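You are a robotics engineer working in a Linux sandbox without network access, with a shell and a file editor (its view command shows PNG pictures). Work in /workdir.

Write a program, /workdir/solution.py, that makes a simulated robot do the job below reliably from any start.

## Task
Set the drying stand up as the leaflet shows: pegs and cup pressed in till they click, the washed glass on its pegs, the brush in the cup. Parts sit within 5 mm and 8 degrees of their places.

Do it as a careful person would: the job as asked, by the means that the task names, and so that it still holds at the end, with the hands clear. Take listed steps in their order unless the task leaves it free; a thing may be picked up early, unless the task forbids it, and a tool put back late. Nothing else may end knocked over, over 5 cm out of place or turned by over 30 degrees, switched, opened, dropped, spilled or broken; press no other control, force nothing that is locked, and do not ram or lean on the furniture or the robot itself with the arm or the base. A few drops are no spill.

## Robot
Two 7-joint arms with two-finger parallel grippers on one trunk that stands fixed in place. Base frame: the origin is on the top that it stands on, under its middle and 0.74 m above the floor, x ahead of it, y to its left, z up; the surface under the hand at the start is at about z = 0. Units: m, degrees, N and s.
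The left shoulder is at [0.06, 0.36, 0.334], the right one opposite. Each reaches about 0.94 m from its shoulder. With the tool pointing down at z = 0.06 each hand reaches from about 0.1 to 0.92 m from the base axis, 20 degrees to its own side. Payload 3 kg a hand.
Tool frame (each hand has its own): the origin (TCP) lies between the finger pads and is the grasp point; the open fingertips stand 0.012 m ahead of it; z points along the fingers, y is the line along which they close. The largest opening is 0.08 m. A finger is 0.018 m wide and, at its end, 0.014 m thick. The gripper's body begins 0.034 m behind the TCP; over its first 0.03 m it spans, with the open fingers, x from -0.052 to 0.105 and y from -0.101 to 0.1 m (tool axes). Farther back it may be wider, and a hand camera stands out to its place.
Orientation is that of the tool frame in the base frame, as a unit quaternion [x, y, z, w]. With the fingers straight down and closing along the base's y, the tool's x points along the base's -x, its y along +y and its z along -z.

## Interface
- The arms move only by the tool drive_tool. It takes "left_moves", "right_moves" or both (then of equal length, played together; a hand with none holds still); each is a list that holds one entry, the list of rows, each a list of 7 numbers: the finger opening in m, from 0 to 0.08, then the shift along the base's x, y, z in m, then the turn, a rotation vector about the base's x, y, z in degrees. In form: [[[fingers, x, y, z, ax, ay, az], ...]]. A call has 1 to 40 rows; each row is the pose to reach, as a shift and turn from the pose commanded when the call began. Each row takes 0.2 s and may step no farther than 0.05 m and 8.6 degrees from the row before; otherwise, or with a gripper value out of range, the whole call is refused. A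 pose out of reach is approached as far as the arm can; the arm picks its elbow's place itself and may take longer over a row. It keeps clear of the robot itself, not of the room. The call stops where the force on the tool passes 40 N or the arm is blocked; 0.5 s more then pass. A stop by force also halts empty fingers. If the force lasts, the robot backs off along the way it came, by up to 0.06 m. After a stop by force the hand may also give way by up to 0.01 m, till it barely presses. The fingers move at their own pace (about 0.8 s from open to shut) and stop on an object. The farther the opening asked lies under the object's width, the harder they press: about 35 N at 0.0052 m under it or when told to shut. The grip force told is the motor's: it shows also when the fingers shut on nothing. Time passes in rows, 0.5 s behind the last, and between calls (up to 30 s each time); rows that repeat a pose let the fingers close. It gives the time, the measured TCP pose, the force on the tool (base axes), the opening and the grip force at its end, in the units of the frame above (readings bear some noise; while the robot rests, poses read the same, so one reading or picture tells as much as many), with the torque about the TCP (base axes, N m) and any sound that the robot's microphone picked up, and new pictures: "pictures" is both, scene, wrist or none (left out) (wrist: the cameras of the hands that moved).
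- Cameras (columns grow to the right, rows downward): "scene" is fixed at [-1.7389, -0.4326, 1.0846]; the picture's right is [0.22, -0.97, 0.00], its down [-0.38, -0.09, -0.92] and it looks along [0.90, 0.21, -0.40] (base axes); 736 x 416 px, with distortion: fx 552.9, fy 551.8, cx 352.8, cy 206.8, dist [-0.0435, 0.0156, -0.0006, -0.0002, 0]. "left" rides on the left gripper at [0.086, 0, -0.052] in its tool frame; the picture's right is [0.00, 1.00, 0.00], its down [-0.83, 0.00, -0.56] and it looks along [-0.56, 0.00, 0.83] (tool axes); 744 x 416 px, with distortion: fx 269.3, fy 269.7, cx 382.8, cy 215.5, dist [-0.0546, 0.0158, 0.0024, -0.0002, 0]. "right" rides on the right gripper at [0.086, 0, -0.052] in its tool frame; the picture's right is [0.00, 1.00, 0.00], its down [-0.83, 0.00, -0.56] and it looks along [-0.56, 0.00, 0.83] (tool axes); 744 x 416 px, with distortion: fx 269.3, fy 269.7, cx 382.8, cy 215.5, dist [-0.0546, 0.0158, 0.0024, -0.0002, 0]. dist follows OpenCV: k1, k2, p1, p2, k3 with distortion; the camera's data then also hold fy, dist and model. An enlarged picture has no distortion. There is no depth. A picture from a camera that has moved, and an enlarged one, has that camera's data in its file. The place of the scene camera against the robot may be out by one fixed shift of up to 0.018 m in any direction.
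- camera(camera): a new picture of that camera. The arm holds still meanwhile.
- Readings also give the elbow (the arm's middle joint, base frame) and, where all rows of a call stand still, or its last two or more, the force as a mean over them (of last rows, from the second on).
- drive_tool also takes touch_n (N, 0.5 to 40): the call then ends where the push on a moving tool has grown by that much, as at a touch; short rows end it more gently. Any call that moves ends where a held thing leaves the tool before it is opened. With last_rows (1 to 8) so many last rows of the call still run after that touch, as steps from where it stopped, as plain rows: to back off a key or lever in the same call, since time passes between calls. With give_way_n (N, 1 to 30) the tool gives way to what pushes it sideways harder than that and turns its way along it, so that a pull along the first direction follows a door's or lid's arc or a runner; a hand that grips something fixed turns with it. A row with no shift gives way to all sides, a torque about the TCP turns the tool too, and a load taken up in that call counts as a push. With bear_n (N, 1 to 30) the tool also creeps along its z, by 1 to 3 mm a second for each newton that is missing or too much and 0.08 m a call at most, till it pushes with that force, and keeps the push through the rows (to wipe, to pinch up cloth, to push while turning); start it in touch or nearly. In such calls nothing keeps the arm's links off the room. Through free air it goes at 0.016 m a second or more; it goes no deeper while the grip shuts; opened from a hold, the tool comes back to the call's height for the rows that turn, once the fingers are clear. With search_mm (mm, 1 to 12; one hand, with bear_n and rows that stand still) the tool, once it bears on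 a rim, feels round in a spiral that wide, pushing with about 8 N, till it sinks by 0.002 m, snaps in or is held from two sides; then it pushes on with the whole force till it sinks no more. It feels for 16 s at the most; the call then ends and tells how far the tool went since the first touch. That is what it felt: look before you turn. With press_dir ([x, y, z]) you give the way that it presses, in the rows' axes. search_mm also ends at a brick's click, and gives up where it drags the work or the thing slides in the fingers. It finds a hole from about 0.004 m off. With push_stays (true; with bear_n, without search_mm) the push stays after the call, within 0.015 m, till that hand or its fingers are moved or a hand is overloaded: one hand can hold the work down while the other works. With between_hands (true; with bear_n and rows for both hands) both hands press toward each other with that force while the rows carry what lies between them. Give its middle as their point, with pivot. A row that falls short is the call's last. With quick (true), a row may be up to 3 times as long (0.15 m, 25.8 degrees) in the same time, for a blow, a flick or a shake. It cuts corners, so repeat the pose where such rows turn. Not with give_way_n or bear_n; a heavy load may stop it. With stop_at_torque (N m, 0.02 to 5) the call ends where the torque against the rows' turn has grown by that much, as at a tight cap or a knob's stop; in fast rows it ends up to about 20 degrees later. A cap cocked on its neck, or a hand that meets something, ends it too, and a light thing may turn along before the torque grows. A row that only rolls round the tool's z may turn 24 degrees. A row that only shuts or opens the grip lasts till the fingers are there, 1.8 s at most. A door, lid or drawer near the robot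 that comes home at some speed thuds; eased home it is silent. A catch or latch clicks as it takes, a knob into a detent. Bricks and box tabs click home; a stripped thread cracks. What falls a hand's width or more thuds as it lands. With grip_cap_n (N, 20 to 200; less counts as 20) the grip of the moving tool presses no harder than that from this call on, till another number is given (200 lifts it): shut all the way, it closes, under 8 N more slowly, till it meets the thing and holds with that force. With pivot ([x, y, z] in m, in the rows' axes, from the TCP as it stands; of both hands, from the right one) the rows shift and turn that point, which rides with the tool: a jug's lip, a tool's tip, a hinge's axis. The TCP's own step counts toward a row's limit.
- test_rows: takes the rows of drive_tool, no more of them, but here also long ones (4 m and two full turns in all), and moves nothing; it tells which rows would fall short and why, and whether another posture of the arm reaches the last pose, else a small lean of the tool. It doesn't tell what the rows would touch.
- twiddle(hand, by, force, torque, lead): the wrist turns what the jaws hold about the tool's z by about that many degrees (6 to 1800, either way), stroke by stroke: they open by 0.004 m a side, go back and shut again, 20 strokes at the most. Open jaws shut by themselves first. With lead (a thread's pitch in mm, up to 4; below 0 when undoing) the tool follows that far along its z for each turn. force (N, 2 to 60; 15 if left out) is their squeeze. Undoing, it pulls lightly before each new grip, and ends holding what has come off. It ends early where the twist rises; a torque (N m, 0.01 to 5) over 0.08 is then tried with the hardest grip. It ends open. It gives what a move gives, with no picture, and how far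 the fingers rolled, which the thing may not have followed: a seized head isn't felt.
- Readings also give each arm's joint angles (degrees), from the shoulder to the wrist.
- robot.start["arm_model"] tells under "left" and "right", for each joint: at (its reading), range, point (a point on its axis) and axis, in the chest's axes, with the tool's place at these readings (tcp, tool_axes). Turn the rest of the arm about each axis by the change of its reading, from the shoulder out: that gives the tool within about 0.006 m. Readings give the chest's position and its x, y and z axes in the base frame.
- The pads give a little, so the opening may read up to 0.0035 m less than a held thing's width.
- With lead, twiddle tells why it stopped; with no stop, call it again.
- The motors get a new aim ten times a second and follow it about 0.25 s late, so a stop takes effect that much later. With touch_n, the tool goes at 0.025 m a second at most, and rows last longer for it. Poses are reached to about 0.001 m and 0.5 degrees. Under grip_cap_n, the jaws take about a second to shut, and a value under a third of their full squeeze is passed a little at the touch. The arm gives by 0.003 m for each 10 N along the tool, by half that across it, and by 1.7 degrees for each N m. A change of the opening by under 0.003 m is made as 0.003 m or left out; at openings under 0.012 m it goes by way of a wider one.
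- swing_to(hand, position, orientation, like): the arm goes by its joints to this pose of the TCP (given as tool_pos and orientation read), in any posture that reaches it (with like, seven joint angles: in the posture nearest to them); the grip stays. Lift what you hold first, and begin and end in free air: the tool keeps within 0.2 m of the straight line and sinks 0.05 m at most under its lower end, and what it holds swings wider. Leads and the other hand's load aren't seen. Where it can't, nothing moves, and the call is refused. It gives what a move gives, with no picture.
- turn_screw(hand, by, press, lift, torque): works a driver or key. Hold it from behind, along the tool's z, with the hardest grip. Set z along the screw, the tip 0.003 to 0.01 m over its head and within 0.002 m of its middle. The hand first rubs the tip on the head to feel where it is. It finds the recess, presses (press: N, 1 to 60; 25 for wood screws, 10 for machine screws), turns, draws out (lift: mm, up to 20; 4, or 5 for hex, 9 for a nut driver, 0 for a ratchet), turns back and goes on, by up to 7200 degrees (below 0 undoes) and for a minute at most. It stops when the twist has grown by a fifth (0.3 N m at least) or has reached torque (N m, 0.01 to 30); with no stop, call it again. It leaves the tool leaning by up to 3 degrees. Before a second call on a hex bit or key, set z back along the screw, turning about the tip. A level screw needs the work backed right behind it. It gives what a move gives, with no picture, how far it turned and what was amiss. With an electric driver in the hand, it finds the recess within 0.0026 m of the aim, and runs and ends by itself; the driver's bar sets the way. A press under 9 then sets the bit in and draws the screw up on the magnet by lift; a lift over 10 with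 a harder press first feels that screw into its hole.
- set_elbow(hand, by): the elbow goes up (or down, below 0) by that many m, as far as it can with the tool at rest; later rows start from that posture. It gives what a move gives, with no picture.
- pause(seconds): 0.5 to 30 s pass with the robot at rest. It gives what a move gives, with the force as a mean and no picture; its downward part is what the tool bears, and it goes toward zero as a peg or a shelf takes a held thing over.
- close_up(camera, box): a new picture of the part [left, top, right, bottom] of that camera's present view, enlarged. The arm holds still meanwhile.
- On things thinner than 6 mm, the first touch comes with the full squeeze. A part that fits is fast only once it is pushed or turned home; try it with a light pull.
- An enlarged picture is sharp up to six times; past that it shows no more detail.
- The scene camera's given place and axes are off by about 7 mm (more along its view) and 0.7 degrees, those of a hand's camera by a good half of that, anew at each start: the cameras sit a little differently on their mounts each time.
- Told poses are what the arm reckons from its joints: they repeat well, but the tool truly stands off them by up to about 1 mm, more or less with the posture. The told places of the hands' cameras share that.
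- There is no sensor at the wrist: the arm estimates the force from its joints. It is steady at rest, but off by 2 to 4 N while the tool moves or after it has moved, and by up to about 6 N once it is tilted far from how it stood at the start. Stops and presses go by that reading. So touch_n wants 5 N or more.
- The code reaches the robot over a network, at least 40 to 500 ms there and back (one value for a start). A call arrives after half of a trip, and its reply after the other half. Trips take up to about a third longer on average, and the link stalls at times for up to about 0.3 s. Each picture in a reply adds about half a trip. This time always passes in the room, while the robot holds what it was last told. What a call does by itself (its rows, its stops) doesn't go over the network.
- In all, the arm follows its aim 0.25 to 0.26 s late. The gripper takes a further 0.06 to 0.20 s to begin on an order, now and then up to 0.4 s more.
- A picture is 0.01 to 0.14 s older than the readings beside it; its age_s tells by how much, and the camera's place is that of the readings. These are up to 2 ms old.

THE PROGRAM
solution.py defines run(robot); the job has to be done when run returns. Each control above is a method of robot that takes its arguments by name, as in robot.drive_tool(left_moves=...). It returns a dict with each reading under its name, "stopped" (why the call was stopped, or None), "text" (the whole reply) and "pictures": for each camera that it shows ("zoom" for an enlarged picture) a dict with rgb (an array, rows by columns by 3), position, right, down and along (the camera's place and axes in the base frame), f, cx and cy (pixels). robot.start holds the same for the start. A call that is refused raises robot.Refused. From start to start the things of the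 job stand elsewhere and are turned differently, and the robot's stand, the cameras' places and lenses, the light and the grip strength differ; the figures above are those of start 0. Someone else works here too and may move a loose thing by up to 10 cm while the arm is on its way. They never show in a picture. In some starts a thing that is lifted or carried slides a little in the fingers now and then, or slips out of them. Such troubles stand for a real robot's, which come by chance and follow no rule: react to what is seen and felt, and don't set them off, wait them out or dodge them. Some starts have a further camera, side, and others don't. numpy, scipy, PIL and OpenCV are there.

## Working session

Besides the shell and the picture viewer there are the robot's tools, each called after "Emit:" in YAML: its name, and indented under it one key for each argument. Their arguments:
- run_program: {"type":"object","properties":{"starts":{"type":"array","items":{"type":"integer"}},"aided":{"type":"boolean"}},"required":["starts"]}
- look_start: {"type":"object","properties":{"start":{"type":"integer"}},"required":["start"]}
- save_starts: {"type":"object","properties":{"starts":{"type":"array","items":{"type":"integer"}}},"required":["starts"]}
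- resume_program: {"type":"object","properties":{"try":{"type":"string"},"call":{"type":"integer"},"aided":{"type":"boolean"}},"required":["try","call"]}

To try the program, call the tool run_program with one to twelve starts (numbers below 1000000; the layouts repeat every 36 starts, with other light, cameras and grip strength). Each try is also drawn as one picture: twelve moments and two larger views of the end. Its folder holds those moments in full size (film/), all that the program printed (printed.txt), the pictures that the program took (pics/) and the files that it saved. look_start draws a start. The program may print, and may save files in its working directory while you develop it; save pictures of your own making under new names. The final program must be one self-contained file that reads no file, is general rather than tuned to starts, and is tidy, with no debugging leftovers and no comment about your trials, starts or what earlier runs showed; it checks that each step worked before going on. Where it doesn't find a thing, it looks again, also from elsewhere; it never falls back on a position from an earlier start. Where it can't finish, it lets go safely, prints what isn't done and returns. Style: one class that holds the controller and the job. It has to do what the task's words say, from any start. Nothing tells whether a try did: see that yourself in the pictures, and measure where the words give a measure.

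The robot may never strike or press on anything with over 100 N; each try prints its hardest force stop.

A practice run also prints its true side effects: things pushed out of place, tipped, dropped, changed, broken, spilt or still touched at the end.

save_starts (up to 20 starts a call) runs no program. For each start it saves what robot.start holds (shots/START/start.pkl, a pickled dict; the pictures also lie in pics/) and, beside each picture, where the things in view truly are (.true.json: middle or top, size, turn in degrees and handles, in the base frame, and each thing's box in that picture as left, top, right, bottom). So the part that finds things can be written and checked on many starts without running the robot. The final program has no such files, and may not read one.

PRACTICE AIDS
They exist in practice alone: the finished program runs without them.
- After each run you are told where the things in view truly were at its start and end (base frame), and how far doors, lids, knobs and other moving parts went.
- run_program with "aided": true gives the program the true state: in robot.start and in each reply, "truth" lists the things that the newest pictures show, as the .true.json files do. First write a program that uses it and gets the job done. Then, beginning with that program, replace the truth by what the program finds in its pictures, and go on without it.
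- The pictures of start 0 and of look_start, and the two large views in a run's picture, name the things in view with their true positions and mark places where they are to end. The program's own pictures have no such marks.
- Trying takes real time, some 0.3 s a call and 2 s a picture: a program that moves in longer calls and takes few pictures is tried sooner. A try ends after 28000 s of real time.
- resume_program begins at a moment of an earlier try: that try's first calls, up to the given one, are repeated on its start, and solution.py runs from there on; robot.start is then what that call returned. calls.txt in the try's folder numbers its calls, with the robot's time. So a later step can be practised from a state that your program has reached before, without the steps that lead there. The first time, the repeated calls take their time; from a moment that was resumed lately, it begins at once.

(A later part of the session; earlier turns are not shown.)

```bash
cd /workdir; show(){ echo "== $1 $2-$3"; sed -n "$2,$3p" runs/030_start$1/calls.txt | awk '{printf "%s:%s(%s) ", $1,$4,$2} END{print ""}'; }; head -3 runs/030_start100/calls.txt; show 100 150 200; show 100 250 290; show 101 85 125; show 104 25 110; show 107 185 230; show 105 120 160; show 106 225 260; cat viz2.py
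```

```text
1 1.4 s drive_tool
2 2.8 s drive_tool
3 5.6 s swing_to
== 100 150-200
150:drive_tool(309.0) 151:close_up(309.1) 152:drive_tool(310.0) 153:drive_tool(315.4) 154:drive_tool(316.4) 155:drive_tool(317.9) 156:close_up(318.0) 157:drive_tool(321.8) 158:swing_to(323.0) 159:swing_to(325.7) 160:camera(325.8) 161:drive_tool(326.9) 162:drive_tool(330.1) 163:drive_tool(331.9) 164:drive_tool(333.7) 165:swing_to(337.7) 166:pause(339.4) 167:swing_to(343.2) 168:camera(343.3) 169:swing_to(344.9) 170:camera(345.0) 171:swing_to(346.6) 172:camera(346.8) 173:drive_tool(352.7) 174:swing_to(354.6) 175:swing_to(356.4) 176:swing_to(358.1) 177:camera(358.2) 178:drive_tool(359.3) 179:drive_tool(362.5) 180:drive_tool(364.3) 181:drive_tool(366.2) 182:swing_to(369.5) 183:swing_to(370.6) 184:close_up(370.7) 185:drive_tool(373.2) 186:close_up(373.3) 187:drive_tool(376.5) 188:drive_tool(380.6) 189:drive_tool(381.6) 190:drive_tool(383.3) 191:close_up(383.4) 192:drive_tool(387.0) 193:swing_to(388.1) 194:swing_to(390.2) 195:camera(390.4) 196:drive_tool(391.4) 197:drive_tool(394.6) 198:drive_tool(396.4) 199:drive_tool(398.2) 200:swing_to(402.2) 
== 100 250-290
250:drive_tool(487.6) 251:swing_to(489.1) 252:close_up(489.3) 253:drive_tool(491.2) 254:close_up(491.4) 255:drive_tool(492.4) 256:drive_tool(496.4) 257:drive_tool(497.4) 258:drive_tool(499.4) 259:close_up(499.6) 260:drive_tool(502.5) 261:swing_to(503.8) 262:camera(503.9) 263:drive_tool(505.1) 264:drive_tool(508.3) 265:drive_tool(510.2) 266:drive_tool(511.9) 267:pause(513.5) 268:swing_to(515.9) 269:swing_to(518.1) 270:swing_to(520.7) 271:camera(520.9) 272:swing_to(522.2) 273:camera(522.4) 274:swing_to(523.7) 275:camera(523.8) 276:drive_tool(526.3) 277:swing_to(528.1) 278:swing_to(529.9) 279:swing_to(531.9) 280:camera(532.1) 281:drive_tool(533.3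) 282:drive_tool(536.5) 283:drive_tool(538.3) 284:drive_tool(540.1) 285:swing_to(541.2) 286:swing_to(542.8) 287:swing_to(543.8) 288:close_up(543.9) 289:drive_tool(545.8) 290:close_up(545.9) 
== 101 85-125
85:close_up(165.1) 86:drive_tool(167.4) 87:close_up(167.5) 88:drive_tool(168.3) 89:drive_tool(172.1) 90:drive_tool(173.2) 91:drive_tool(174.8) 92:close_up(174.8) 93:drive_tool(186.4) 94:swing_to(187.5) 95:swing_to(190.9) 96:camera(190.9) 97:drive_tool(192.1) 98:drive_tool(195.3) 99:drive_tool(197.0) 100:drive_tool(198.6) 101:pause(200.2) 102:swing_to(201.3) 103:swing_to(203.0) 104:swing_to(204.8) 105:swing_to(206.5) 106:camera(206.5) 107:swing_to(208.0) 108:camera(208.0) 109:swing_to(209.3) 110:camera(209.4) 111:drive_tool(213.7) 112:swing_to(215.4) 113:swing_to(217.0) 114:swing_to(218.6) 115:camera(218.7) 116:drive_tool(219.8) 117:drive_tool(223.0) 118:drive_tool(224.7) 119:drive_tool(226.4) 120:swing_to(229.3) 121:close_up(229.4) 122:drive_tool(230.4) 123:swing_to(234.2) 124:swing_to(236.6) 125:close_up(236.6) 
== 104 25-110
25:camera(41.6) 26:swing_to(43.9) 27:camera(44.1) 28:swing_to(46.8) 29:swing_to(48.9) 30:camera(49.1) 31:swing_to(51.0) 32:camera(51.2) 33:swing_to(53.1) 34:camera(53.3) 35:drive_tool(84.4) 36:swing_to(86.6) 37:camera(86.8) 38:drive_tool(88.0) 39:drive_tool(91.2) 40:drive_tool(93.1) 41:drive_tool(94.3) 42:pause(96.0) 43:swing_to(98.4) 44:camera(98.5) 45:swing_to(100.2) 46:camera(100.3) 47:swing_to(102.4) 48:camera(102.5) 49:drive_tool(107.8) 50:swing_to(110.5) 51:swing_to(113.8) 52:camera(114.0) 53:drive_tool(115.3) 54:drive_tool(118.6) 55:drive_tool(120.4) 56:drive_tool(122.3) 57:swing_to(125.9) 58:close_up(126.0) 59:drive_tool(130.8) 60:swing_to(134.9) 61:close_up(135.1) 62:drive_tool(136.1) 63:drive_tool(139.2) 64:drive_tool(141.0) 65:drive_tool(142.3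) 66:drive_tool(145.1) 67:swing_to(147.2) 68:swing_to(148.4) 69:swing_to(151.8) 70:close_up(152.0) 71:drive_tool(154.7) 72:close_up(154.8) 73:drive_tool(155.8) 74:drive_tool(159.7) 75:drive_tool(160.9) 76:drive_tool(162.6) 77:close_up(162.8) 78:drive_tool(166.1) 79:swing_to(169.0) 80:swing_to(171.4) 81:camera(171.6) 82:drive_tool(172.7) 83:drive_tool(175.5) 84:drive_tool(176.6) 85:pause(178.2) 86:swing_to(180.2) 87:camera(180.4) 88:swing_to(181.8) 89:camera(182.0) 90:swing_to(184.6) 91:swing_to(187.7) 92:camera(187.8) 93:drive_tool(191.1) 94:swing_to(193.5) 95:swing_to(196.6) 96:camera(196.8) 97:drive_tool(197.9) 98:drive_tool(201.1) 99:drive_tool(202.8) 100:drive_tool(204.6) 101:swing_to(207.1) 102:close_up(207.3) 103:drive_tool(208.3) 104:swing_to(213.0) 105:close_up(213.2) 106:drive_tool(214.1) 107:drive_tool(217.2) 108:drive_tool(219.1) 109:drive_tool(220.1) 110:drive_tool(222.2) 
== 107 185-230
185:drive_tool(419.8) 186:drive_tool(421.1) 187:drive_tool(423.0) 188:close_up(423.4) 189:drive_tool(429.7) 190:swing_to(431.6) 191:swing_to(433.4) 192:swing_to(435.2) 193:swing_to(437.3) 194:camera(437.7) 195:drive_tool(439.1) 196:drive_tool(442.6) 197:drive_tool(444.8) 198:drive_tool(446.3) 199:drive_tool(447.8) 200:pause(449.8) 201:swing_to(451.8) 202:swing_to(454.4) 203:swing_to(456.6) 204:camera(457.0) 205:swing_to(459.0) 206:camera(459.5) 207:swing_to(461.9) 208:camera(462.3) 209:drive_tool(467.7) 210:swing_to(469.9) 211:swing_to(472.3) 212:swing_to(474.6) 213:camera(475.0) 214:drive_tool(476.4) 215:drive_tool(479.9) 216:drive_tool(481.8) 217:drive_tool(483.9) 218:swing_to(487.5) 219:swing_to(489.9) 220:swing_to(492.2) 221:swing_to(494.5) 222:swing_to(495.9) 223:close_up(496.3) 224:drive_tool(497.7) 225:swing_to(500.1) 226:close_up(500.5) 227:drive_tool(501.9) 228:drive_tool(505.2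) 229:drive_tool(507.4) 230:drive_tool(508.8) 
== 105 120-160
120:swing_to(298.1) 121:swing_to(299.4) 122:close_up(299.9) 123:drive_tool(302.7) 124:close_up(303.1) 125:drive_tool(304.5) 126:drive_tool(308.1) 127:drive_tool(309.4) 128:drive_tool(311.5) 129:close_up(311.9) 130:drive_tool(325.0) 131:swing_to(326.4) 132:swing_to(329.3) 133:camera(329.6) 134:pause(331.8) 135:swing_to(334.8) 136:camera(335.2) 137:swing_to(338.0) 138:camera(338.5) 139:swing_to(340.7) 140:camera(341.1) 141:drive_tool(347.4) 142:swing_to(349.8) 143:camera(350.2) 144:drive_tool(351.6) 145:drive_tool(355.1) 146:drive_tool(357.2) 147:drive_tool(359.4) 148:swing_to(362.8) 149:swing_to(365.9) 150:swing_to(367.7) 151:close_up(368.1) 152:drive_tool(369.7) 153:swing_to(373.3) 154:close_up(373.8) 155:drive_tool(375.1) 156:drive_tool(378.4) 157:drive_tool(380.3) 158:drive_tool(381.6) 159:drive_tool(384.6) 160:swing_to(387.9) 
== 106 225-260
225:close_up(513.0) 226:drive_tool(515.8) 227:close_up(516.1) 228:drive_tool(517.4) 229:drive_tool(521.6) 230:drive_tool(522.9) 231:drive_tool(524.7) 232:close_up(525.0) 233:drive_tool(532.3) 234:swing_to(533.8) 235:swing_to(537.5) 236:camera(537.8) 237:pause(540.2) 238:swing_to(542.3) 239:camera(542.7) 240:swing_to(545.0) 241:camera(545.4) 242:swing_to(547.3) 243:camera(547.6) 244:drive_tool(549.9) 245:swing_to(552.0) 246:camera(552.4) 247:drive_tool(553.9) 248:drive_tool(557.3) 249:drive_tool(559.7) 250:drive_tool(561.8) 251:swing_to(564.4) 252:close_up(564.8) 253:drive_tool(567.1) 254:close_up(567.5) 255:drive_tool(568.9) 256:drive_tool(573.1) 257:drive_tool(574.6) 258:drive_tool(576.8) 259:close_up(577.2) 260:drive_tool(582.5) 
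from viz import *
ims=[];cache={}
for a in sys.argv[1:]:
    run,cs=a.split(':')
    J,VS=load(run)
    for c in cs.split(','):
        i=[k for k,v in enumerate(VS) if v.call<=int(c)][-1];v=dv(J,VS[i])
        parts=VS[i+1].parts if i+1<len(VS) else [(p.name,p.pose,p.done) for p in J.parts]
        im=draw(v,[(n,p,(255,0,255)) for n,p,d in parts])
        im=cv2.resize(im,(int(im.shape[1]*330/im.shape[0]),330),interpolation=cv2.INTER_AREA)
        cv2.putText(im,f'{run[-2:]} {v.call} {v.caller}',(5,18),0,0.6,(255,255,0),2);ims.append(im)
sheet(ims,3 if len(ims)>4 else 2 if len(ims)>1 else 1,'tmp/v.png')
```

View /workdir/runs/030_start100/film.png

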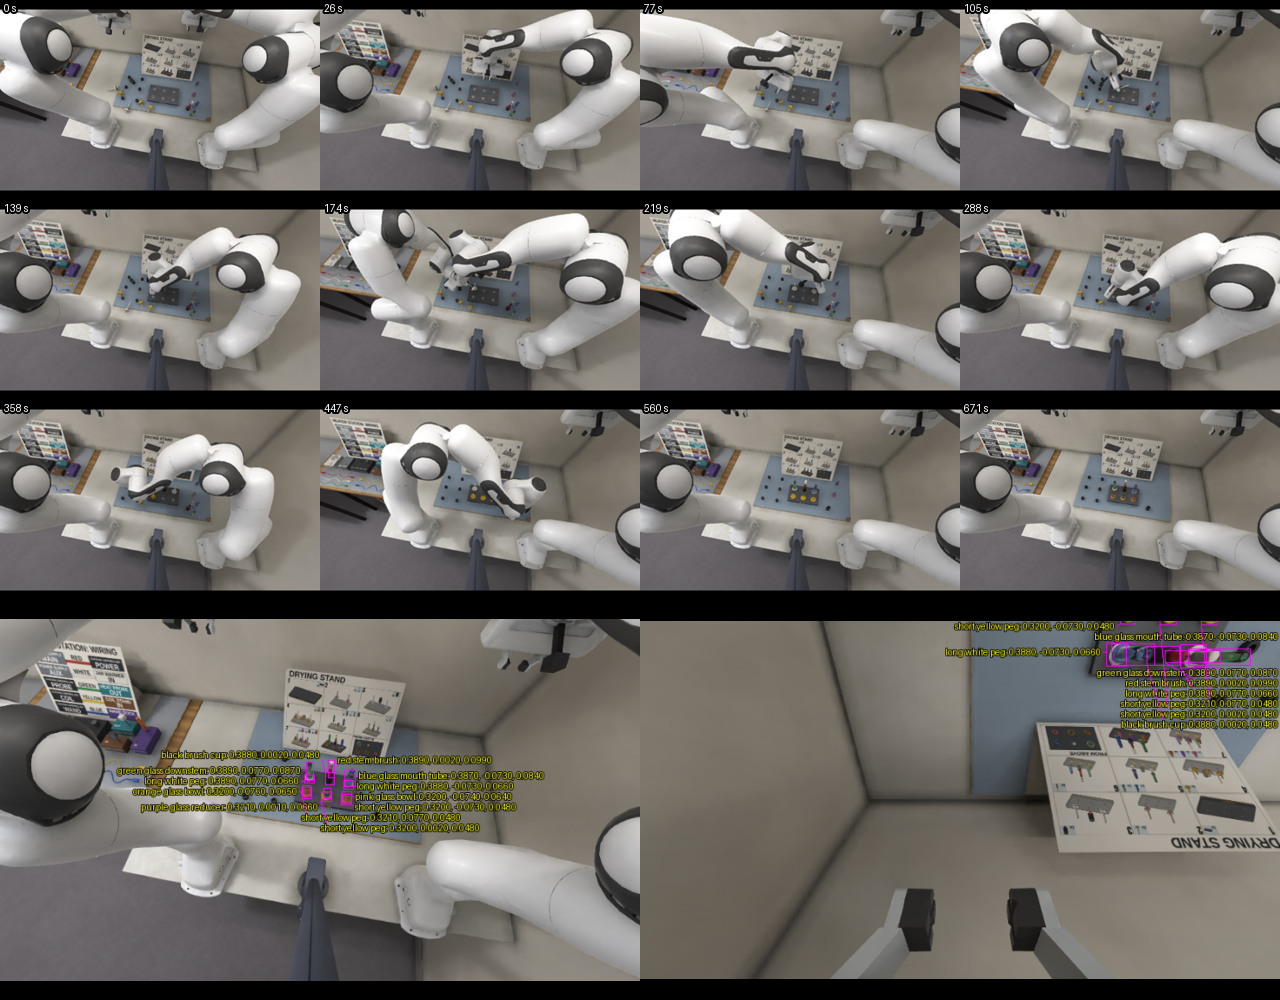

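```bash
cd /workdir; cat > tmp/pair.py <<'E'
import sys,glob,cv2,numpy as np
rows=[]
for a in sys.argv[1:]:
    run,cs=a.split(':');ims=[]
    for c in cs.split(','):
        f=sorted(glob.glob(f'runs/{run}/pics/{int(c):03d}_*.png'))[0]
        im=cv2.resize(cv2.imread(f),(496,278),interpolation=cv2.INTER_AREA)
        cv2.putText(im,f'{run[-3:]} {f.split("/")[-1][:-4]}',(5,18),0,0.6,(0,255,255),2);ims.append(im)
    rows.append(np.hstack(ims))
cv2.imwrite('tmp/v.png',np.vstack(rows))
E
python tmp/pair.py 030_start100:160,168,177 030_start100:262,271,280 030_start101:96,106,115 030_start104:37,44,52
```

```text
Traceback (most recent call last):
  File "/workdir/tmp/pair.py", line 6, in <module>
    f=sorted(glob.glob(f'runs/{run}/pics/{int(c):03d}_*.png'))[0]
      ~~~~~~~~~~~~~~~~~~~~~~~~~~~~~~~~~~~~~~~~~~~~~~~~~~~~~~~~^^^
IndexError: list index out of range
```

View /workdir/tmp/v.png

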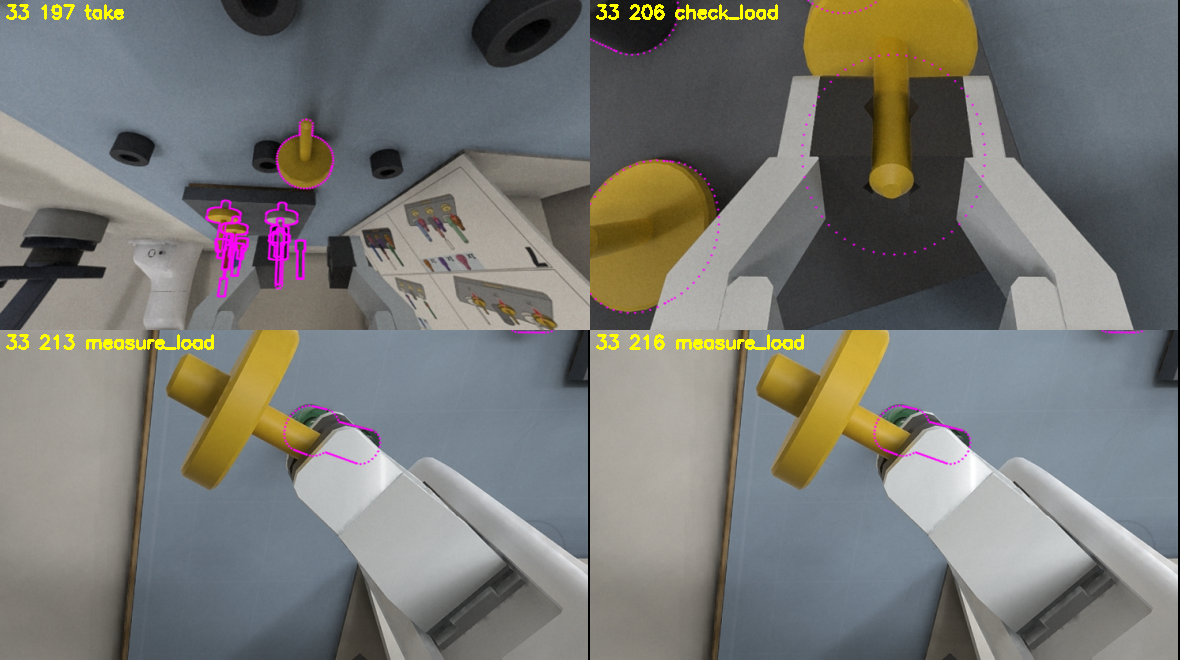

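Emit:
run_program:
  starts: [112,113,114,115,116,117,118,119,120,121,122,123]

```text
start 112: the program ran to its end; ended at 718 s after 345 calls; force stops 0; side effects: none; picture: runs/031_start112/film.png
truly, at the start (base frame, m): green glass downstem middle [0.476, -0.443, 0.057], turned 103.0 degrees; blue glass mouth tube middle [0.21, -0.406, 0.054], turned 155.0 degrees; orange glass bowl middle [0.265, -0.363, 0.035], turned 62.0 degrees; purple glass reducer middle [0.299, -0.446, 0.036], turned 62.0 degrees; pink glass bowl middle [0.394, -0.3, 0.034], turned -24.0 degrees; red stem brush middle [0.275, -0.288, 0.075], turned -90.0 degrees; long white peg middle [0.474, -0.032, 0.024], turned -175.0 degrees; long white peg middle [0.476, 0.028, 0.024], turned -147.0 degrees; short yellow peg middle [0.383, 0.159, 0.03], turned -134.0 degrees; short yellow peg middle [0.241, 0.313, 0.024], turned 54.0 degrees; short yellow peg middle [0.149, -0.148, 0.014], turned -12.0 degrees; black brush cup middle [0.315, 0.242, 0.024], turned -127.0 degrees; drying stand leaflet middle [0.622, -0.098, 0.144], turned -90.0 degrees; blue work board middle [0.465, -0.098, 0.021], turned -90.0 degrees; slate drying base middle [0.355, -0.098, 0.021], turned -90.0 degrees
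truly, at the end (base frame, m): green glass downstem middle [0.388, -0.023, 0.087], turned -167.0 degrees; blue glass mouth tube middle [0.39, -0.174, 0.084], turned -174.0 degrees; orange glass bowl middle [0.321, -0.024, 0.065], turned -103.0 degrees; purple glass reducer middle [0.321, -0.098, 0.066], turned -104.0 degrees; pink glass bowl middle [0.321, -0.173, 0.064], turned 6.0 degrees; red stem brush middle [0.389, -0.097, 0.099], turned -24.0 degrees; long white peg middle [0.389, -0.023, 0.066], turned 127.0 degrees; long white peg middle [0.389, -0.173, 0.066], turned 150.0 degrees; short yellow peg middle [0.321, -0.023, 0.048], turned 60.0 degrees; short yellow peg middle [0.321, -0.173, 0.048], turned -133.0 degrees; short yellow peg middle [0.321, -0.098, 0.048], turned -79.0 degrees; black brush cup middle [0.389, -0.098, 0.048], turned 168.0 degrees

start 113: the program ran to its end; ended at 633 s after 336 calls; force stops 0; side effects: none; picture: runs/031_start113/film.png
truly, at the start (base frame, m): green glass downstem middle [0.268, -0.316, 0.057], turned 48.0 degrees; blue glass mouth tube middle [0.487, -0.261, 0.054], turned 152.0 degrees; orange glass bowl middle [0.222, -0.243, 0.035], turned -170.0 degrees; purple glass reducer middle [0.41, -0.195, 0.036], turned 104.0 degrees; pink glass bowl middle [0.301, -0.232, 0.034], turned 111.0 degrees; red stem brush middle [0.275, -0.188, 0.075], turned -90.0 degrees; long white peg middle [0.424, 0.279, 0.024], turned -12.0 degrees; long white peg middle [0.476, 0.131, 0.024], turned 54.0 degrees; short yellow peg middle [0.372, 0.252, 0.03], turned 97.0 degrees; short yellow peg middle [0.111, 0.137, 0.014], turned 117.0 degrees; short yellow peg middle [0.302, 0.275, 0.03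], turned 127.0 degrees; black brush cup middle [0.356, 0.344, 0.024], turned 73.0 degrees; drying stand leaflet middle [0.622, 0.002, 0.144], turned -90.0 degrees; blue work board middle [0.465, 0.002, 0.021], turned -90.0 degrees; slate drying base middle [0.355, 0.002, 0.021], turned -90.0 degrees
truly, at the end (base frame, m): green glass downstem middle [0.388, 0.077, 0.087], turned -103.0 degrees; blue glass mouth tube middle [0.388, -0.073, 0.084], turned -163.0 degrees; orange glass bowl middle [0.32, 0.077, 0.065], turned -80.0 degrees; purple glass reducer middle [0.32, 0.002, 0.066], turned 19.0 degrees; pink glass bowl middle [0.321, -0.073, 0.064], turned -84.0 degrees; red stem brush middle [0.389, 0.002, 0.099], turned -60.0 degrees; long white peg middle [0.388, -0.073, 0.066], turned -15.0 degrees; long white peg middle [0.388, 0.077, 0.066], turned 5.0 degrees; short yellow peg middle [0.32, 0.002, 0.047], turned 136.0 degrees; short yellow peg middle [0.32, 0.077, 0.048], turned 75.0 degrees; short yellow peg middle [0.32, -0.073, 0.048], turned 83.0 degrees; black brush cup middle [0.388, 0.002, 0.048], turned -2.0 degrees

start 114: the program ran to its end; ended at 786 s after 397 calls; force stops 1, the hardest at 40 N; side effects: none; picture: runs/031_start114/film.png
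truly, at the start (base frame, m): green glass downstem middle [0.389, -0.402, 0.057], turned 93.0 degrees; orange glass bowl middle [0.352, -0.292, 0.035], turned -43.0 degrees; purple glass reducer middle [0.261, -0.249, 0.036], turned -116.0 degrees; pink glass bowl middle [0.444, -0.458, 0.013], turned 36.0 degrees; red stem brush middle [0.225, -0.238, 0.075], turned -90.0 degrees; long white peg middle [0.467, 0.405, 0.013], turned 36.0 degrees; long white peg middle [0.291, 0.141, 0.024], turned 14.0 degrees; short yellow peg middle [0.2, 0.064, 0.03], turned -177.0 degrees; short yellow peg middle [0.133, -0.097, 0.019], turned -142.0 degrees; short yellow peg middle [0.138, 0.146, 0.019], turned 54.0 degrees; black brush cup middle [0.244, 0.331, 0.017], turned 24.0 degrees; drying stand leaflet middle [0.572, -0.048, 0.144], turned -90.0 degrees; blue work board middle [0.415, -0.048, 0.021], turned -90.0 degrees; slate drying base middle [0.305, -0.048, 0.021], turned -90.0 degrees
truly, at the end (base frame, m): green glass downstem middle [0.339, 0.027, 0.087], turned 153.0 degrees; blue glass mouth tube middle [0.339, -0.123, 0.084], turned -173.0 degrees; orange glass bowl middle [0.271, 0.027, 0.065], turned 106.0 degrees; purple glass reducer middle [0.272, -0.048, 0.066], turned 49.0 degrees; pink glass bowl middle [0.271, -0.123, 0.063], turned -158.0 degrees; red stem brush middle [0.339, -0.047, 0.099], turned -45.0 degrees; long white peg middle [0.339, 0.027, 0.066], turned 38.0 degrees; long white peg middle [0.339, -0.123, 0.066], turned 74.0 degrees; short yellow peg middle [0.271, -0.048, 0.047], turned 105.0 degrees; short yellow peg middle [0.271, 0.027, 0.047], turned 40.0 degrees; short yellow peg middle [0.271, -0.123, 0.047], turned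 69.0 degrees; black brush cup middle [0.339, -0.048, 0.048], turned -143.0 degrees

start 115: the program ran to its end; ended at 691 s after 360 calls; force stops 0; side effects: none; picture: runs/031_start115/film.png
truly, at the start (base frame, m): green glass downstem middle [0.283, -0.452, 0.057], turned 8.0 degrees; blue glass mouth tube middle [0.562, -0.349, 0.054], turned -13.0 degrees; orange glass bowl middle [0.425, -0.363, 0.035], turned 65.0 degrees; purple glass reducer middle [0.222, -0.284, 0.036], turned 153.0 degrees; pink glass bowl middle [0.519, -0.471, 0.028], turned -158.0 degrees; red stem brush middle [0.275, -0.288, 0.075], turned -90.0 degrees; long white peg middle [0.23, 0.277, 0.016], turned -65.0 degrees; long white peg middle [0.223, 0.157, 0.017], turned 110.0 degrees; short yellow peg middle [0.41, 0.2, 0.03], turned -105.0 degrees; short yellow peg middle [0.363, 0.13, 0.03], turned 38.0 degrees; short yellow peg middle [0.473, 0.008, 0.03], turned -18.0 degrees; black brush cup middle [0.448, 0.13, 0.024], turned 117.0 degrees; drying stand leaflet middle [0.622, -0.098, 0.144], turned -90.0 degrees; blue work board middle [0.465, -0.098, 0.021], turned -90.0 degrees; slate drying base middle [0.355, -0.098, 0.021], turned -90.0 degrees
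truly, at the end (base frame, m): green glass downstem middle [0.388, -0.022, 0.087], turned -126.0 degrees; blue glass mouth tube middle [0.389, -0.173, 0.084], turned 32.0 degrees; orange glass bowl middle [0.321, -0.022, 0.065], turned -145.0 degrees; purple glass reducer middle [0.32, -0.098, 0.066], turned -70.0 degrees; pink glass bowl middle [0.321, -0.173, 0.064], turned -36.0 degrees; red stem brush middle [0.388, -0.099, 0.099], turned -46.0 degrees; long white peg middle [0.388, -0.173, 0.066], turned 12.0 degrees; long white peg middle [0.388, -0.023, 0.065], turned 175.0 degrees; short yellow peg middle [0.32, -0.098, 0.047], turned 15.0 degrees; short yellow peg middle [0.32, -0.023, 0.048], turned 28.0 degrees; short yellow peg middle [0.32, -0.173, 0.048], turned -56.0 degrees; black brush cup middle [0.388, -0.098, 0.048], turned 150.0 degrees

start 116: the program ran to its end; ended at 619 s after 329 calls; force stops 0; side effects: none; picture: runs/031_start116/film.png
truly, at the start (base frame, m): green glass downstem middle [0.56, -0.255, 0.057], turned -76.0 degrees; blue glass mouth tube middle [0.215, -0.183, 0.054], turned -70.0 degrees; orange glass bowl middle [0.541, -0.305, 0.035], turned 75.0 degrees; purple glass reducer middle [0.231, -0.236, 0.036], turned -99.0 degrees; pink glass bowl middle [0.351, -0.199, 0.034], turned 171.0 degrees; red stem brush middle [0.275, -0.188, 0.075], turned -90.0 degrees; long white peg middle [0.48, 0.08, 0.024], turned -22.0 degrees; long white peg middle [0.363, 0.333, 0.024], turned -88.0 degrees; short yellow peg middle [0.302, 0.228, 0.03], turned -23.0 degrees; short yellow peg middle [0.367, 0.234, 0.03], turned -170.0 degrees; short yellow peg middle [0.303, 0.347, 0.03], turned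 143.0 degrees; black brush cup middle [0.195, 0.142, 0.019], turned 85.0 degrees; drying stand leaflet middle [0.622, 0.002, 0.144], turned -90.0 degrees; blue work board middle [0.465, 0.002, 0.021], turned -90.0 degrees; slate drying base middle [0.355, 0.002, 0.021], turned -90.0 degrees
truly, at the end (base frame, m): green glass downstem middle [0.39, 0.077, 0.087], turned -32.0 degrees; blue glass mouth tube middle [0.389, -0.073, 0.084], turned -39.0 degrees; orange glass bowl middle [0.322, 0.077, 0.065], turned 29.0 degrees; purple glass reducer middle [0.321, 0.002, 0.066], turned 21.0 degrees; pink glass bowl middle [0.321, -0.074, 0.064], turned -68.0 degrees; red stem brush middle [0.389, 0.0, 0.099], turned -60.0 degrees; long white peg middle [0.389, 0.077, 0.066], turned 68.0 degrees; long white peg middle [0.389, -0.073, 0.066], turned -23.0 degrees; short yellow peg middle [0.321, -0.073, 0.048], turned 59.0 degrees; short yellow peg middle [0.321, 0.002, 0.048], turned 149.0 degrees; short yellow peg middle [0.321, 0.077, 0.048], turned 165.0 degrees; black brush cup middle [0.389, 0.002, 0.048], turned -147.0 degrees

start 117: the program ran to its end; ended at 660 s after 347 calls; force stops 0; side effects: none; picture: runs/031_start117/film.png
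truly, at the start (base frame, m): green glass downstem middle [0.465, -0.338, 0.057], turned 11.0 degrees; blue glass mouth tube middle [0.209, -0.2, 0.054], turned 93.0 degrees; orange glass bowl middle [0.389, -0.344, 0.035], turned 32.0 degrees; purple glass reducer middle [0.294, -0.228, 0.036], turned -88.0 degrees; pink glass bowl middle [0.447, -0.246, 0.034], turned -12.0 degrees; red stem brush middle [0.275, -0.188, 0.075], turned -90.0 degrees; long white peg middle [0.382, 0.399, 0.013], turned -114.0 degrees; long white peg middle [0.357, 0.283, 0.024], turned -133.0 degrees; short yellow peg middle [0.203, 0.292, 0.03], turned -35.0 degrees; short yellow peg middle [0.215, 0.027, 0.03], turned -169.0 degrees; short yellow peg middle [0.297, 0.394, 0.019], turned 46.0 degrees; black brush cup middle [0.478, 0.356, 0.024], turned -35.0 degrees; drying stand leaflet middle [0.622, 0.002, 0.144], turned -90.0 degrees; blue work board middle [0.465, 0.002, 0.021], turned -90.0 degrees; slate drying base middle [0.355, 0.002, 0.021], turned -90.0 degrees
truly, at the end (base frame, m): green glass downstem middle [0.388, 0.076, 0.087], turned -111.0 degrees; blue glass mouth tube middle [0.389, -0.073, 0.084], turned 123.0 degrees; orange glass bowl middle [0.32, 0.078, 0.065], turned -177.0 degrees; purple glass reducer middle [0.321, 0.002, 0.066], turned 20.0 degrees; pink glass bowl middle [0.321, -0.073, 0.064], turned -42.0 degrees; red stem brush middle [0.388, 0.003, 0.099], turned -60.0 degrees; long white peg middle [0.389, -0.073, 0.066], turned 33.0 degrees; long white peg middle [0.389, 0.077, 0.066], turned 135.0 degrees; short yellow peg middle [0.321, -0.073, 0.048], turned 59.0 degrees; short yellow peg middle [0.321, 0.077, 0.048], turned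 -1.0 degrees; short yellow peg middle [0.321, 0.002, 0.048], turned 91.0 degrees; black brush cup middle [0.389, 0.002, 0.048], turned 17.0 degrees

start 118: the program ran to its end; ended at 681 s after 368 calls; force stops 0; side effects: none; picture: runs/031_start118/film.png
truly, at the start (base frame, m): green glass downstem middle [0.485, -0.256, 0.057], turned 17.0 degrees; blue glass mouth tube middle [0.54, -0.432, 0.054], turned -142.0 degrees; orange glass bowl middle [0.26, -0.453, 0.035], turned 145.0 degrees; purple glass reducer middle [0.308, -0.449, 0.036], turned -98.0 degrees; pink glass bowl middle [0.321, -0.309, 0.034], turned -93.0 degrees; red stem brush middle [0.275, -0.288, 0.075], turned -90.0 degrees; long white peg middle [0.218, 0.285, 0.019], turned -173.0 degrees; long white peg middle [0.133, 0.101, 0.013], turned -166.0 degrees; short yellow peg middle [0.473, -0.043, 0.03], turned 49.0 degrees; short yellow peg middle [0.164, -0.086, 0.014], turned 134.0 degrees; short yellow peg middle [0.315, 0.283, 0.019], turned 17.0 degrees; black brush cup middle [0.403, 0.29, 0.013], turned -55.0 degrees; drying stand leaflet middle [0.622, -0.098, 0.144], turned -90.0 degrees; blue work board middle [0.465, -0.098, 0.021], turned -90.0 degrees; slate drying base middle [0.355, -0.098, 0.021], turned -90.0 degrees
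truly, at the end (base frame, m): green glass downstem middle [0.388, -0.023, 0.087], turned 61.0 degrees; blue glass mouth tube middle [0.388, -0.173, 0.084], turned -97.0 degrees; orange glass bowl middle [0.32, -0.022, 0.065], turned -5.0 degrees; purple glass reducer middle [0.32, -0.098, 0.066], turned 101.0 degrees; pink glass bowl middle [0.32, -0.173, 0.064], turned 25.0 degrees; red stem brush middle [0.389, -0.099, 0.099], turned -45.0 degrees; long white peg middle [0.388, -0.173, 0.066], turned 132.0 degrees; long white peg middle [0.388, -0.023, 0.066], turned -45.0 degrees; short yellow peg middle [0.32, -0.173, 0.048], turned -139.0 degrees; short yellow peg middle [0.32, -0.098, 0.048], turned 152.0 degrees; short yellow peg middle [0.32, -0.023, 0.048], turned 135.0 degrees; black brush cup middle [0.388, -0.098, 0.048], turned -105.0 degrees

start 119: the program ran to its end; ended at 780 s after 370 calls; force stops 0; side effects: none; picture: runs/031_start119/film.png
truly, at the start (base frame, m): green glass downstem middle [0.528, -0.343, 0.057], turned -122.0 degrees; blue glass mouth tube middle [0.212, -0.251, 0.054], turned -139.0 degrees; orange glass bowl middle [0.486, -0.262, 0.035], turned 137.0 degrees; purple glass reducer middle [0.474, -0.442, 0.012], turned 16.0 degrees; pink glass bowl middle [0.313, -0.389, 0.034], turned 144.0 degrees; red stem brush middle [0.275, -0.238, 0.075], turned -90.0 degrees; long white peg middle [0.434, 0.176, 0.024], turned 98.0 degrees; long white peg middle [0.472, 0.351, 0.013], turned -128.0 degrees; short yellow peg middle [0.223, 0.386, 0.014], turned 16.0 degrees; short yellow peg middle [0.283, 0.21, 0.03], turned 94.0 degrees; short yellow peg middle [0.448, 0.238, 0.03], turned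 120.0 degrees; black brush cup middle [0.231, 0.066, 0.024], turned -5.0 degrees; drying stand leaflet middle [0.622, -0.048, 0.144], turned -90.0 degrees; blue work board middle [0.465, -0.048, 0.021], turned -90.0 degrees; slate drying base middle [0.355, -0.048, 0.021], turned -90.0 degrees
truly, at the end (base frame, m): green glass downstem middle [0.388, 0.026, 0.087], turned -33.0 degrees; blue glass mouth tube middle [0.388, -0.123, 0.084], turned -124.0 degrees; orange glass bowl middle [0.321, 0.028, 0.065], turned 76.0 degrees; purple glass reducer middle [0.321, -0.048, 0.066], turned 172.0 degrees; pink glass bowl middle [0.32, -0.123, 0.064], turned 23.0 degrees; red stem brush middle [0.39, -0.048, 0.099], turned -75.0 degrees; long white peg middle [0.389, 0.027, 0.066], turned 14.0 degrees; long white peg middle [0.389, -0.123, 0.066], turned -40.0 degrees; short yellow peg middle [0.321, -0.123, 0.048], turned 21.0 degrees; short yellow peg middle [0.321, -0.048, 0.048], turned 135.0 degrees; short yellow peg middle [0.321, 0.027, 0.048], turned 30.0 degrees; black brush cup middle [0.389, -0.048, 0.048], turned 153.0 degrees

start 120: the program ran to its end; ended at 692 s after 347 calls; force stops 0; side effects: none; picture: runs/031_start120/film.png
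truly, at the start (base frame, m): green glass downstem middle [0.53, -0.188, 0.057], turned 80.0 degrees; blue glass mouth tube middle [0.373, -0.223, 0.054], turned -17.0 degrees; orange glass bowl middle [0.553, -0.286, 0.035], turned 137.0 degrees; purple glass reducer middle [0.389, -0.341, 0.012], turned 178.0 degrees; pink glass bowl middle [0.365, -0.123, 0.034], turned -55.0 degrees; red stem brush middle [0.275, -0.138, 0.075], turned -90.0 degrees; long white peg middle [0.362, 0.451, 0.013], turned 123.0 degrees; long white peg middle [0.266, 0.426, 0.017], turned -36.0 degrees; short yellow peg middle [0.491, 0.317, 0.03], turned 172.0 degrees; short yellow peg middle [0.477, 0.081, 0.03], turned -146.0 degrees; short yellow peg middle [0.266, 0.293, 0.03], turned 143.0 degrees; black brush cup middle [0.221, 0.04, 0.024], turned 17.0 degrees; drying stand leaflet middle [0.622, 0.052, 0.144], turned -90.0 degrees; blue work board middle [0.465, 0.052, 0.021], turned -90.0 degrees; slate drying base middle [0.355, 0.052, 0.021], turned -90.0 degrees
truly, at the end (base frame, m): green glass downstem middle [0.388, 0.127, 0.087], turned 142.0 degrees; blue glass mouth tube middle [0.39, -0.022, 0.084], turned 42.0 degrees; orange glass bowl middle [0.32, 0.127, 0.065], turned 92.0 degrees; purple glass reducer middle [0.321, 0.053, 0.066], turned 8.0 degrees; pink glass bowl middle [0.321, -0.024, 0.064], turned -113.0 degrees; red stem brush middle [0.39, 0.051, 0.099], turned -75.0 degrees; long white peg middle [0.389, 0.127, 0.065], turned 60.0 degrees; long white peg middle [0.389, -0.023, 0.066], turned -1.0 degrees; short yellow peg middle [0.321, 0.127, 0.048], turned 49.0 degrees; short yellow peg middle [0.321, -0.023, 0.048], turned 165.0 degrees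; short yellow peg middle [0.321, 0.052, 0.048], turned 135.0 degrees; black brush cup middle [0.389, 0.052, 0.048], turned 44.0 degrees

start 121: the program ran to its end; ended at 800 s after 344 calls; force stops 0; side effects: none; picture: runs/031_start121/film.png
truly, at the start (base frame, m): green glass downstem middle [0.428, -0.427, 0.057], turned -179.0 degrees; blue glass mouth tube middle [0.45, -0.362, 0.054], turned 61.0 degrees; orange glass bowl middle [0.255, -0.409, 0.035], turned -88.0 degrees; purple glass reducer middle [0.551, -0.416, 0.036], turned 36.0 degrees; pink glass bowl middle [0.22, -0.289, 0.034], turned 62.0 degrees; red stem brush middle [0.275, -0.288, 0.075], turned -90.0 degrees; long white peg middle [0.211, 0.182, 0.019], turned -113.0 degrees; long white peg middle [0.346, 0.208, 0.024], turned 110.0 degrees; short yellow peg middle [0.193, 0.099, 0.019], turned 141.0 degrees; short yellow peg middle [0.401, 0.119, 0.03], turned -143.0 degrees; short yellow peg middle [0.485, 0.302, 0.019], turned 119.0 degrees; black brush cup middle [0.457, 0.038, 0.024], turned 20.0 degrees; drying stand leaflet middle [0.622, -0.098, 0.144], turned -90.0 degrees; blue work board middle [0.465, -0.098, 0.021], turned -90.0 degrees; slate drying base middle [0.355, -0.098, 0.021], turned -90.0 degrees
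truly, at the end (base frame, m): green glass downstem middle [0.389, -0.023, 0.087], turned 46.0 degrees; blue glass mouth tube middle [0.39, -0.173, 0.084], turned 106.0 degrees; orange glass bowl middle [0.321, -0.023, 0.065], turned 76.0 degrees; purple glass reducer middle [0.321, -0.097, 0.066], turned -9.0 degrees; pink glass bowl middle [0.321, -0.172, 0.064], turned 167.0 degrees; red stem brush middle [0.39, -0.099, 0.099], turned -46.0 degrees; long white peg middle [0.389, -0.023, 0.066], turned 112.0 degrees; long white peg middle [0.389, -0.173, 0.066], turned 167.0 degrees; short yellow peg middle [0.321, -0.098, 0.048], turned 99.0 degrees; short yellow peg middle [0.321, -0.173, 0.048], turned 136.0 degrees; short yellow peg middle [0.321, -0.023, 0.047], turned 136.0 degrees; black brush cup middle [0.389, -0.098, 0.048], turned -44.0 degrees

start 122: the program ran to its end; ended at 820 s after 375 calls; force stops 0; side effects: none; picture: runs/031_start122/film.png
truly, at the start (base frame, m): green glass downstem middle [0.562, -0.268, 0.057], turned 95.0 degrees; blue glass mouth tube middle [0.444, -0.346, 0.054], turned 95.0 degrees; orange glass bowl middle [0.519, -0.334, 0.035], turned -104.0 degrees; purple glass reducer middle [0.451, -0.245, 0.036], turned 35.0 degrees; pink glass bowl middle [0.367, -0.159, 0.034], turned 87.0 degrees; red stem brush middle [0.275, -0.188, 0.075], turned -90.0 degrees; long white peg middle [0.47, 0.06, 0.024], turned 56.0 degrees; long white peg middle [0.416, 0.251, 0.024], turned -107.0 degrees; short yellow peg middle [0.219, 0.381, 0.019], turned -171.0 degrees; short yellow peg middle [0.466, 0.385, 0.024], turned -180.0 degrees; short yellow peg middle [0.437, 0.498, 0.019],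 turned 61.0 degrees; black brush cup middle [0.463, 0.119, 0.024], turned -117.0 degrees; drying stand leaflet middle [0.622, 0.002, 0.144], turned -90.0 degrees; blue work board middle [0.465, 0.002, 0.021], turned -90.0 degrees; slate drying base middle [0.355, 0.002, 0.021], turned -90.0 degrees
truly, at the end (base frame, m): green glass downstem middle [0.388, 0.077, 0.087], turned 112.0 degrees; blue glass mouth tube middle [0.388, -0.073, 0.084], turned -175.0 degrees; orange glass bowl middle [0.321, 0.077, 0.065], turned -158.0 degrees; purple glass reducer middle [0.321, 0.001, 0.066], turned -25.0 degrees; pink glass bowl middle [0.321, -0.074, 0.063], turned -108.0 degrees; red stem brush middle [0.389, 0.001, 0.099], turned -61.0 degrees; long white peg middle [0.389, -0.073, 0.066], turned -11.0 degrees; long white peg middle [0.389, 0.077, 0.066], turned 60.0 degrees; short yellow peg middle [0.321, -0.073, 0.047], turned 6.0 degrees; short yellow peg middle [0.321, 0.001, 0.048], turned -137.0 degrees; short yellow peg middle [0.321, 0.077, 0.048], turned -12.0 degrees; black brush cup middle [0.389, 0.002, 0.048], turned 27.0 degrees

start 123: the program ran to its end; ended at 667 s after 346 calls; force stops 0; side effects: none; picture: runs/031_start123/film.png
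truly, at the start (base frame, m): green glass downstem middle [0.293, -0.381, 0.057], turned 179.0 degrees; blue glass mouth tube middle [0.568, -0.459, 0.054], turned 97.0 degrees; orange glass bowl middle [0.36, -0.323, 0.035], turned 63.0 degrees; purple glass reducer middle [0.419, -0.345, 0.036], turned 93.0 degrees; pink glass bowl middle [0.489, -0.34, 0.034], turned -108.0 degrees; red stem brush middle [0.275, -0.338, 0.075], turned -90.0 degrees; long white peg middle [0.222, -0.027, 0.024], turned 172.0 degrees; long white peg middle [0.231, 0.139, 0.024], turned 49.0 degrees; short yellow peg middle [0.368, 0.11, 0.03], turned 20.0 degrees; short yellow peg middle [0.295, 0.238, 0.019], turned -30.0 degrees; short yellow peg middle [0.292, 0.067, 0.03], turned -2.0 degrees; black brush cup middle [0.304, 0.009, 0.024], turned -54.0 degrees; drying stand leaflet middle [0.622, -0.148, 0.144], turned -90.0 degrees; blue work board middle [0.465, -0.148, 0.021], turned -90.0 degrees; slate drying base middle [0.355, -0.148, 0.021], turned -90.0 degrees
truly, at the end (base frame, m): green glass downstem middle [0.388, -0.074, 0.087], turned -136.0 degrees; blue glass mouth tube middle [0.388, -0.223, 0.084], turned 157.0 degrees; orange glass bowl middle [0.32, -0.072, 0.065], turned -163.0 degrees; purple glass reducer middle [0.32, -0.147, 0.066], turned -134.0 degrees; pink glass bowl middle [0.32, -0.224, 0.064], turned -37.0 degrees; red stem brush middle [0.389, -0.147, 0.099], turned -60.0 degrees; long white peg middle [0.388, -0.223, 0.065], turned -31.0 degrees; long white peg middle [0.388, -0.073, 0.066], turned 179.0 degrees; short yellow peg middle [0.32, -0.073, 0.047], turned 120.0 degrees; short yellow peg middle [0.32, -0.223, 0.048], turned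 60.0 degrees; short yellow peg middle [0.32, -0.148, 0.047], turned -61.0 degrees; black brush cup middle [0.388, -0.148, 0.048], turned 150.0 degrees
```

```bash
cd /workdir; ls runs/030_start100/pics | grep png | tr '\n' ' '; echo; for d in runs/031_*; do echo "== $d: calls $(wc -l < $d/calls.txt) pauses $(grep pause $d/calls.txt | cut -d' ' -f1 | tr '\n' ' ') $(cat $d/printed.txt)"; done; awk '{printf "%s:%s ", $1,substr($4,1,2)} END{print ""}' runs/031_start114/calls.txt; grep -v "s \(drive_tool\|swing_to\|camera\|close_up\|pause\)$" runs/031_start114/calls.txt
```

```text
000_left.png 000_right.png 000_scene.png 006_left.png 008_left.png 011_left.png 013_left.png 017_right.png 020_right.png 022_right.png 025_right.png 027_right.png 029_right.png 033_left.png 035_left.png 038_left.png 042_left.png 050_zoom.png 054_zoom.png 055_zoom.png 058_zoom.png 062_zoom.png 074_zoom.png 076_zoom.png 082_zoom.png 087_right.png 094_zoom.png 098_zoom.png 108_zoom.png 111_zoom.png 116_zoom.png 120_left.png 128_zoom.png 131_zoom.png 143_zoom.png 146_zoom.png 151_zoom.png 156_right.png 162_zoom.png 166_zoom.png 177_zoom.png 179_zoom.png 184_zoom.png 189_left.png 198_left.png 200_left.png 202_left.png 208_right.png 215_zoom.png 217_zoom.png 223_zoom.png 227_right.png 235_zoom.png 238_zoom.png 250_zoom.png 252_zoom.png 257_zoom.png 263_left.png 270_zoom.png 272_zoom.png 277_zoom.png 282_left.png 288_zoom.png 290_zoom.png 295_zoom.png 299_left.png 308_right.png 310_right.png 312_right.png 318_left.png 326_zoom.png 328_zoom.png 333_zoom.png 338_right.png 346_zoom.png 351_zoom.png 352_zoom.png 357_zoom.png 359_zoom.png 364_zoom.png 370_right.png 378_zoom.png 380_zoom.png 385_zoom.png 391_left.png 398_zoom.png 400_zoom.png 405_zoom.png 
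== runs/031_start112: calls 345 pauses 263 270  
== runs/031_start113: calls 335 pauses 185 199  
== runs/031_start114: calls 397 pauses 161 176  
== runs/031_start115: calls 359 pauses  
== runs/031_start116: calls 329 pauses  
== runs/031_start117: calls 347 pauses 74 157  
== runs/031_start118: calls 365 pauses 89 157  
== runs/031_start119: calls 370 pauses 184  
== runs/031_start120: calls 345 pauses 142 302  
== runs/031_start121: calls 343 pauses  
== runs/031_start122: calls 375 pauses 141  
== runs/031_start123: calls 346 pauses  
1:dr 2:dr 3:sw 4:sw 5:ca 6:sw 7:ca 8:sw 9:ca 10:sw 11:sw 12:ca 13:sw 14:sw 15:sw 16:sw 17:sw 18:ca 19:sw 20:ca 21:sw 22:ca 23:sw 24:ca 25:sw 26:ca 27:sw 28:ca 29:sw 30:sw 31:ca 32:sw 33:ca 34:sw 35:ca 36:dr 37:sw 38:ca 39:dr 40:dr 41:dr 42:dr 43:sw 44:sw 45:sw 46:cl 47:dr 48:sw 49:cl 50:dr 51:dr 52:dr 53:dr 54:dr 55:sw 56:sw 57:sw 58:cl 59:dr 60:cl 61:dr 62:dr 63:dr 64:dr 65:cl 66:dr 67:sw 68:sw 69:ca 70:dr 71:dr 72:dr 73:dr 74:sw 75:sw 76:sw 77:sw 78:cl 79:dr 80:sw 81:cl 82:dr 83:dr 84:dr 85:dr 86:dr 87:sw 88:sw 89:sw 90:sw 91:cl 92:dr 93:cl 94:dr 95:dr 96:dr 97:dr 98:cl 99:dr 100:sw 101:sw 102:sw 103:ca 104:dr 105:dr 106:dr 107:dr 108:sw 109:sw 110:sw 111:cl 112:dr 113:cl 114:dr 115:dr 116:dr 117:dr 118:cl 119:dr 120:sw 121:sw 122:ca 123:dr 124:dr 125:dr 126:dr 127:sw 128:cl 129:dr 130:sw 131:cl 132:dr 133:dr 134:dr 135:dr 136:dr 137:sw 138:sw 139:sw 140:sw 141:sw 142:cl 143:dr 144:cl 145:dr 146:dr 147:dr 148:dr 149:cl 150:dr 151:sw 152:ca 153:dr 154:dr 155:dr 156:dr 157:sw 158:sw 159:sw 160:cl 161:pa 162:sw 163:sw 164:sw 165:sw 166:sw 167:cl 168:cl 169:sw 170:sw 171:sw 172:sw 173:sw 174:sw 175:cl 176:pa 177:sw 178:sw 179:sw 180:sw 181:sw 182:cl 183:cl 184:sw 185:sw 186:sw 187:sw 188:sw 189:sw 190:cl 191:dr 192:cl 193:dr 194:dr 195:dr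 196:dr 197:cl 198:dr 199:sw 200:sw 201:ca 202:dr 203:dr 204:dr 205:dr 206:sw 207:sw 208:sw 209:sw 210:cl 211:dr 212:sw 213:cl 214:dr 215:dr 216:dr 217:dr 218:dr 219:sw 220:sw 221:sw 222:sw 223:sw 224:cl 225:dr 226:cl 227:dr 228:dr 229:dr 230:dr 231:cl 232:dr 233:sw 234:sw 235:sw 236:sw 237:ca 238:dr 239:dr 240:dr 241:dr 242:sw 243:cl 244:dr 245:cl 246:dr 247:dr 248:dr 249:dr 250:cl 251:dr 252:sw 253:sw 254:sw 255:sw 256:ca 257:dr 258:dr 259:dr 260:dr 261:sw 262:sw 263:sw 264:dr 265:dr 266:dr 267:dr 268:sw 269:ca 270:sw 271:ca 272:sw 273:ca 274:dr 275:sw 276:sw 277:ca 278:dr 279:dr 280:dr 281:dr 282:sw 283:sw 284:sw 285:cl 286:dr 287:sw 288:cl 289:dr 290:dr 291:dr 292:dr 293:dr 294:sw 295:sw 296:sw 297:sw 298:cl 299:dr 300:cl 301:dr 302:dr 303:dr 304:dr 305:cl 306:dr 307:sw 308:ca 309:dr 310:dr 311:dr 312:dr 313:sw 314:sw 315:sw 316:cl 317:dr 318:cl 319:dr 320:dr 321:dr 322:dr 323:cl 324:dr 325:sw 326:sw 327:ca 328:dr 329:dr 330:dr 331:dr 332:sw 333:sw 334:sw 335:cl 336:dr 337:cl 338:dr 339:dr 340:dr 341:dr 342:cl 343:dr 344:sw 345:sw 346:sw 347:ca 348:dr 349:dr 350:dr 351:dr 352:sw 353:sw 354:cl 355:dr 356:cl 357:dr 358:dr 359:dr 360:dr 361:cl 362:dr 363:sw 364:sw 365:sw 366:ca 367:dr 368:dr 369:dr 370:dr 371:sw 372:sw 373:sw 374:sw 375:cl 376:dr 377:sw 378:cl 379:dr 380:dr 381:dr 382:dr 383:dr 384:sw 385:sw 386:sw 387:sw 388:cl 389:dr 390:cl 391:dr 392:dr 393:dr 394:dr 395:cl 396:sw 397:sw 
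```

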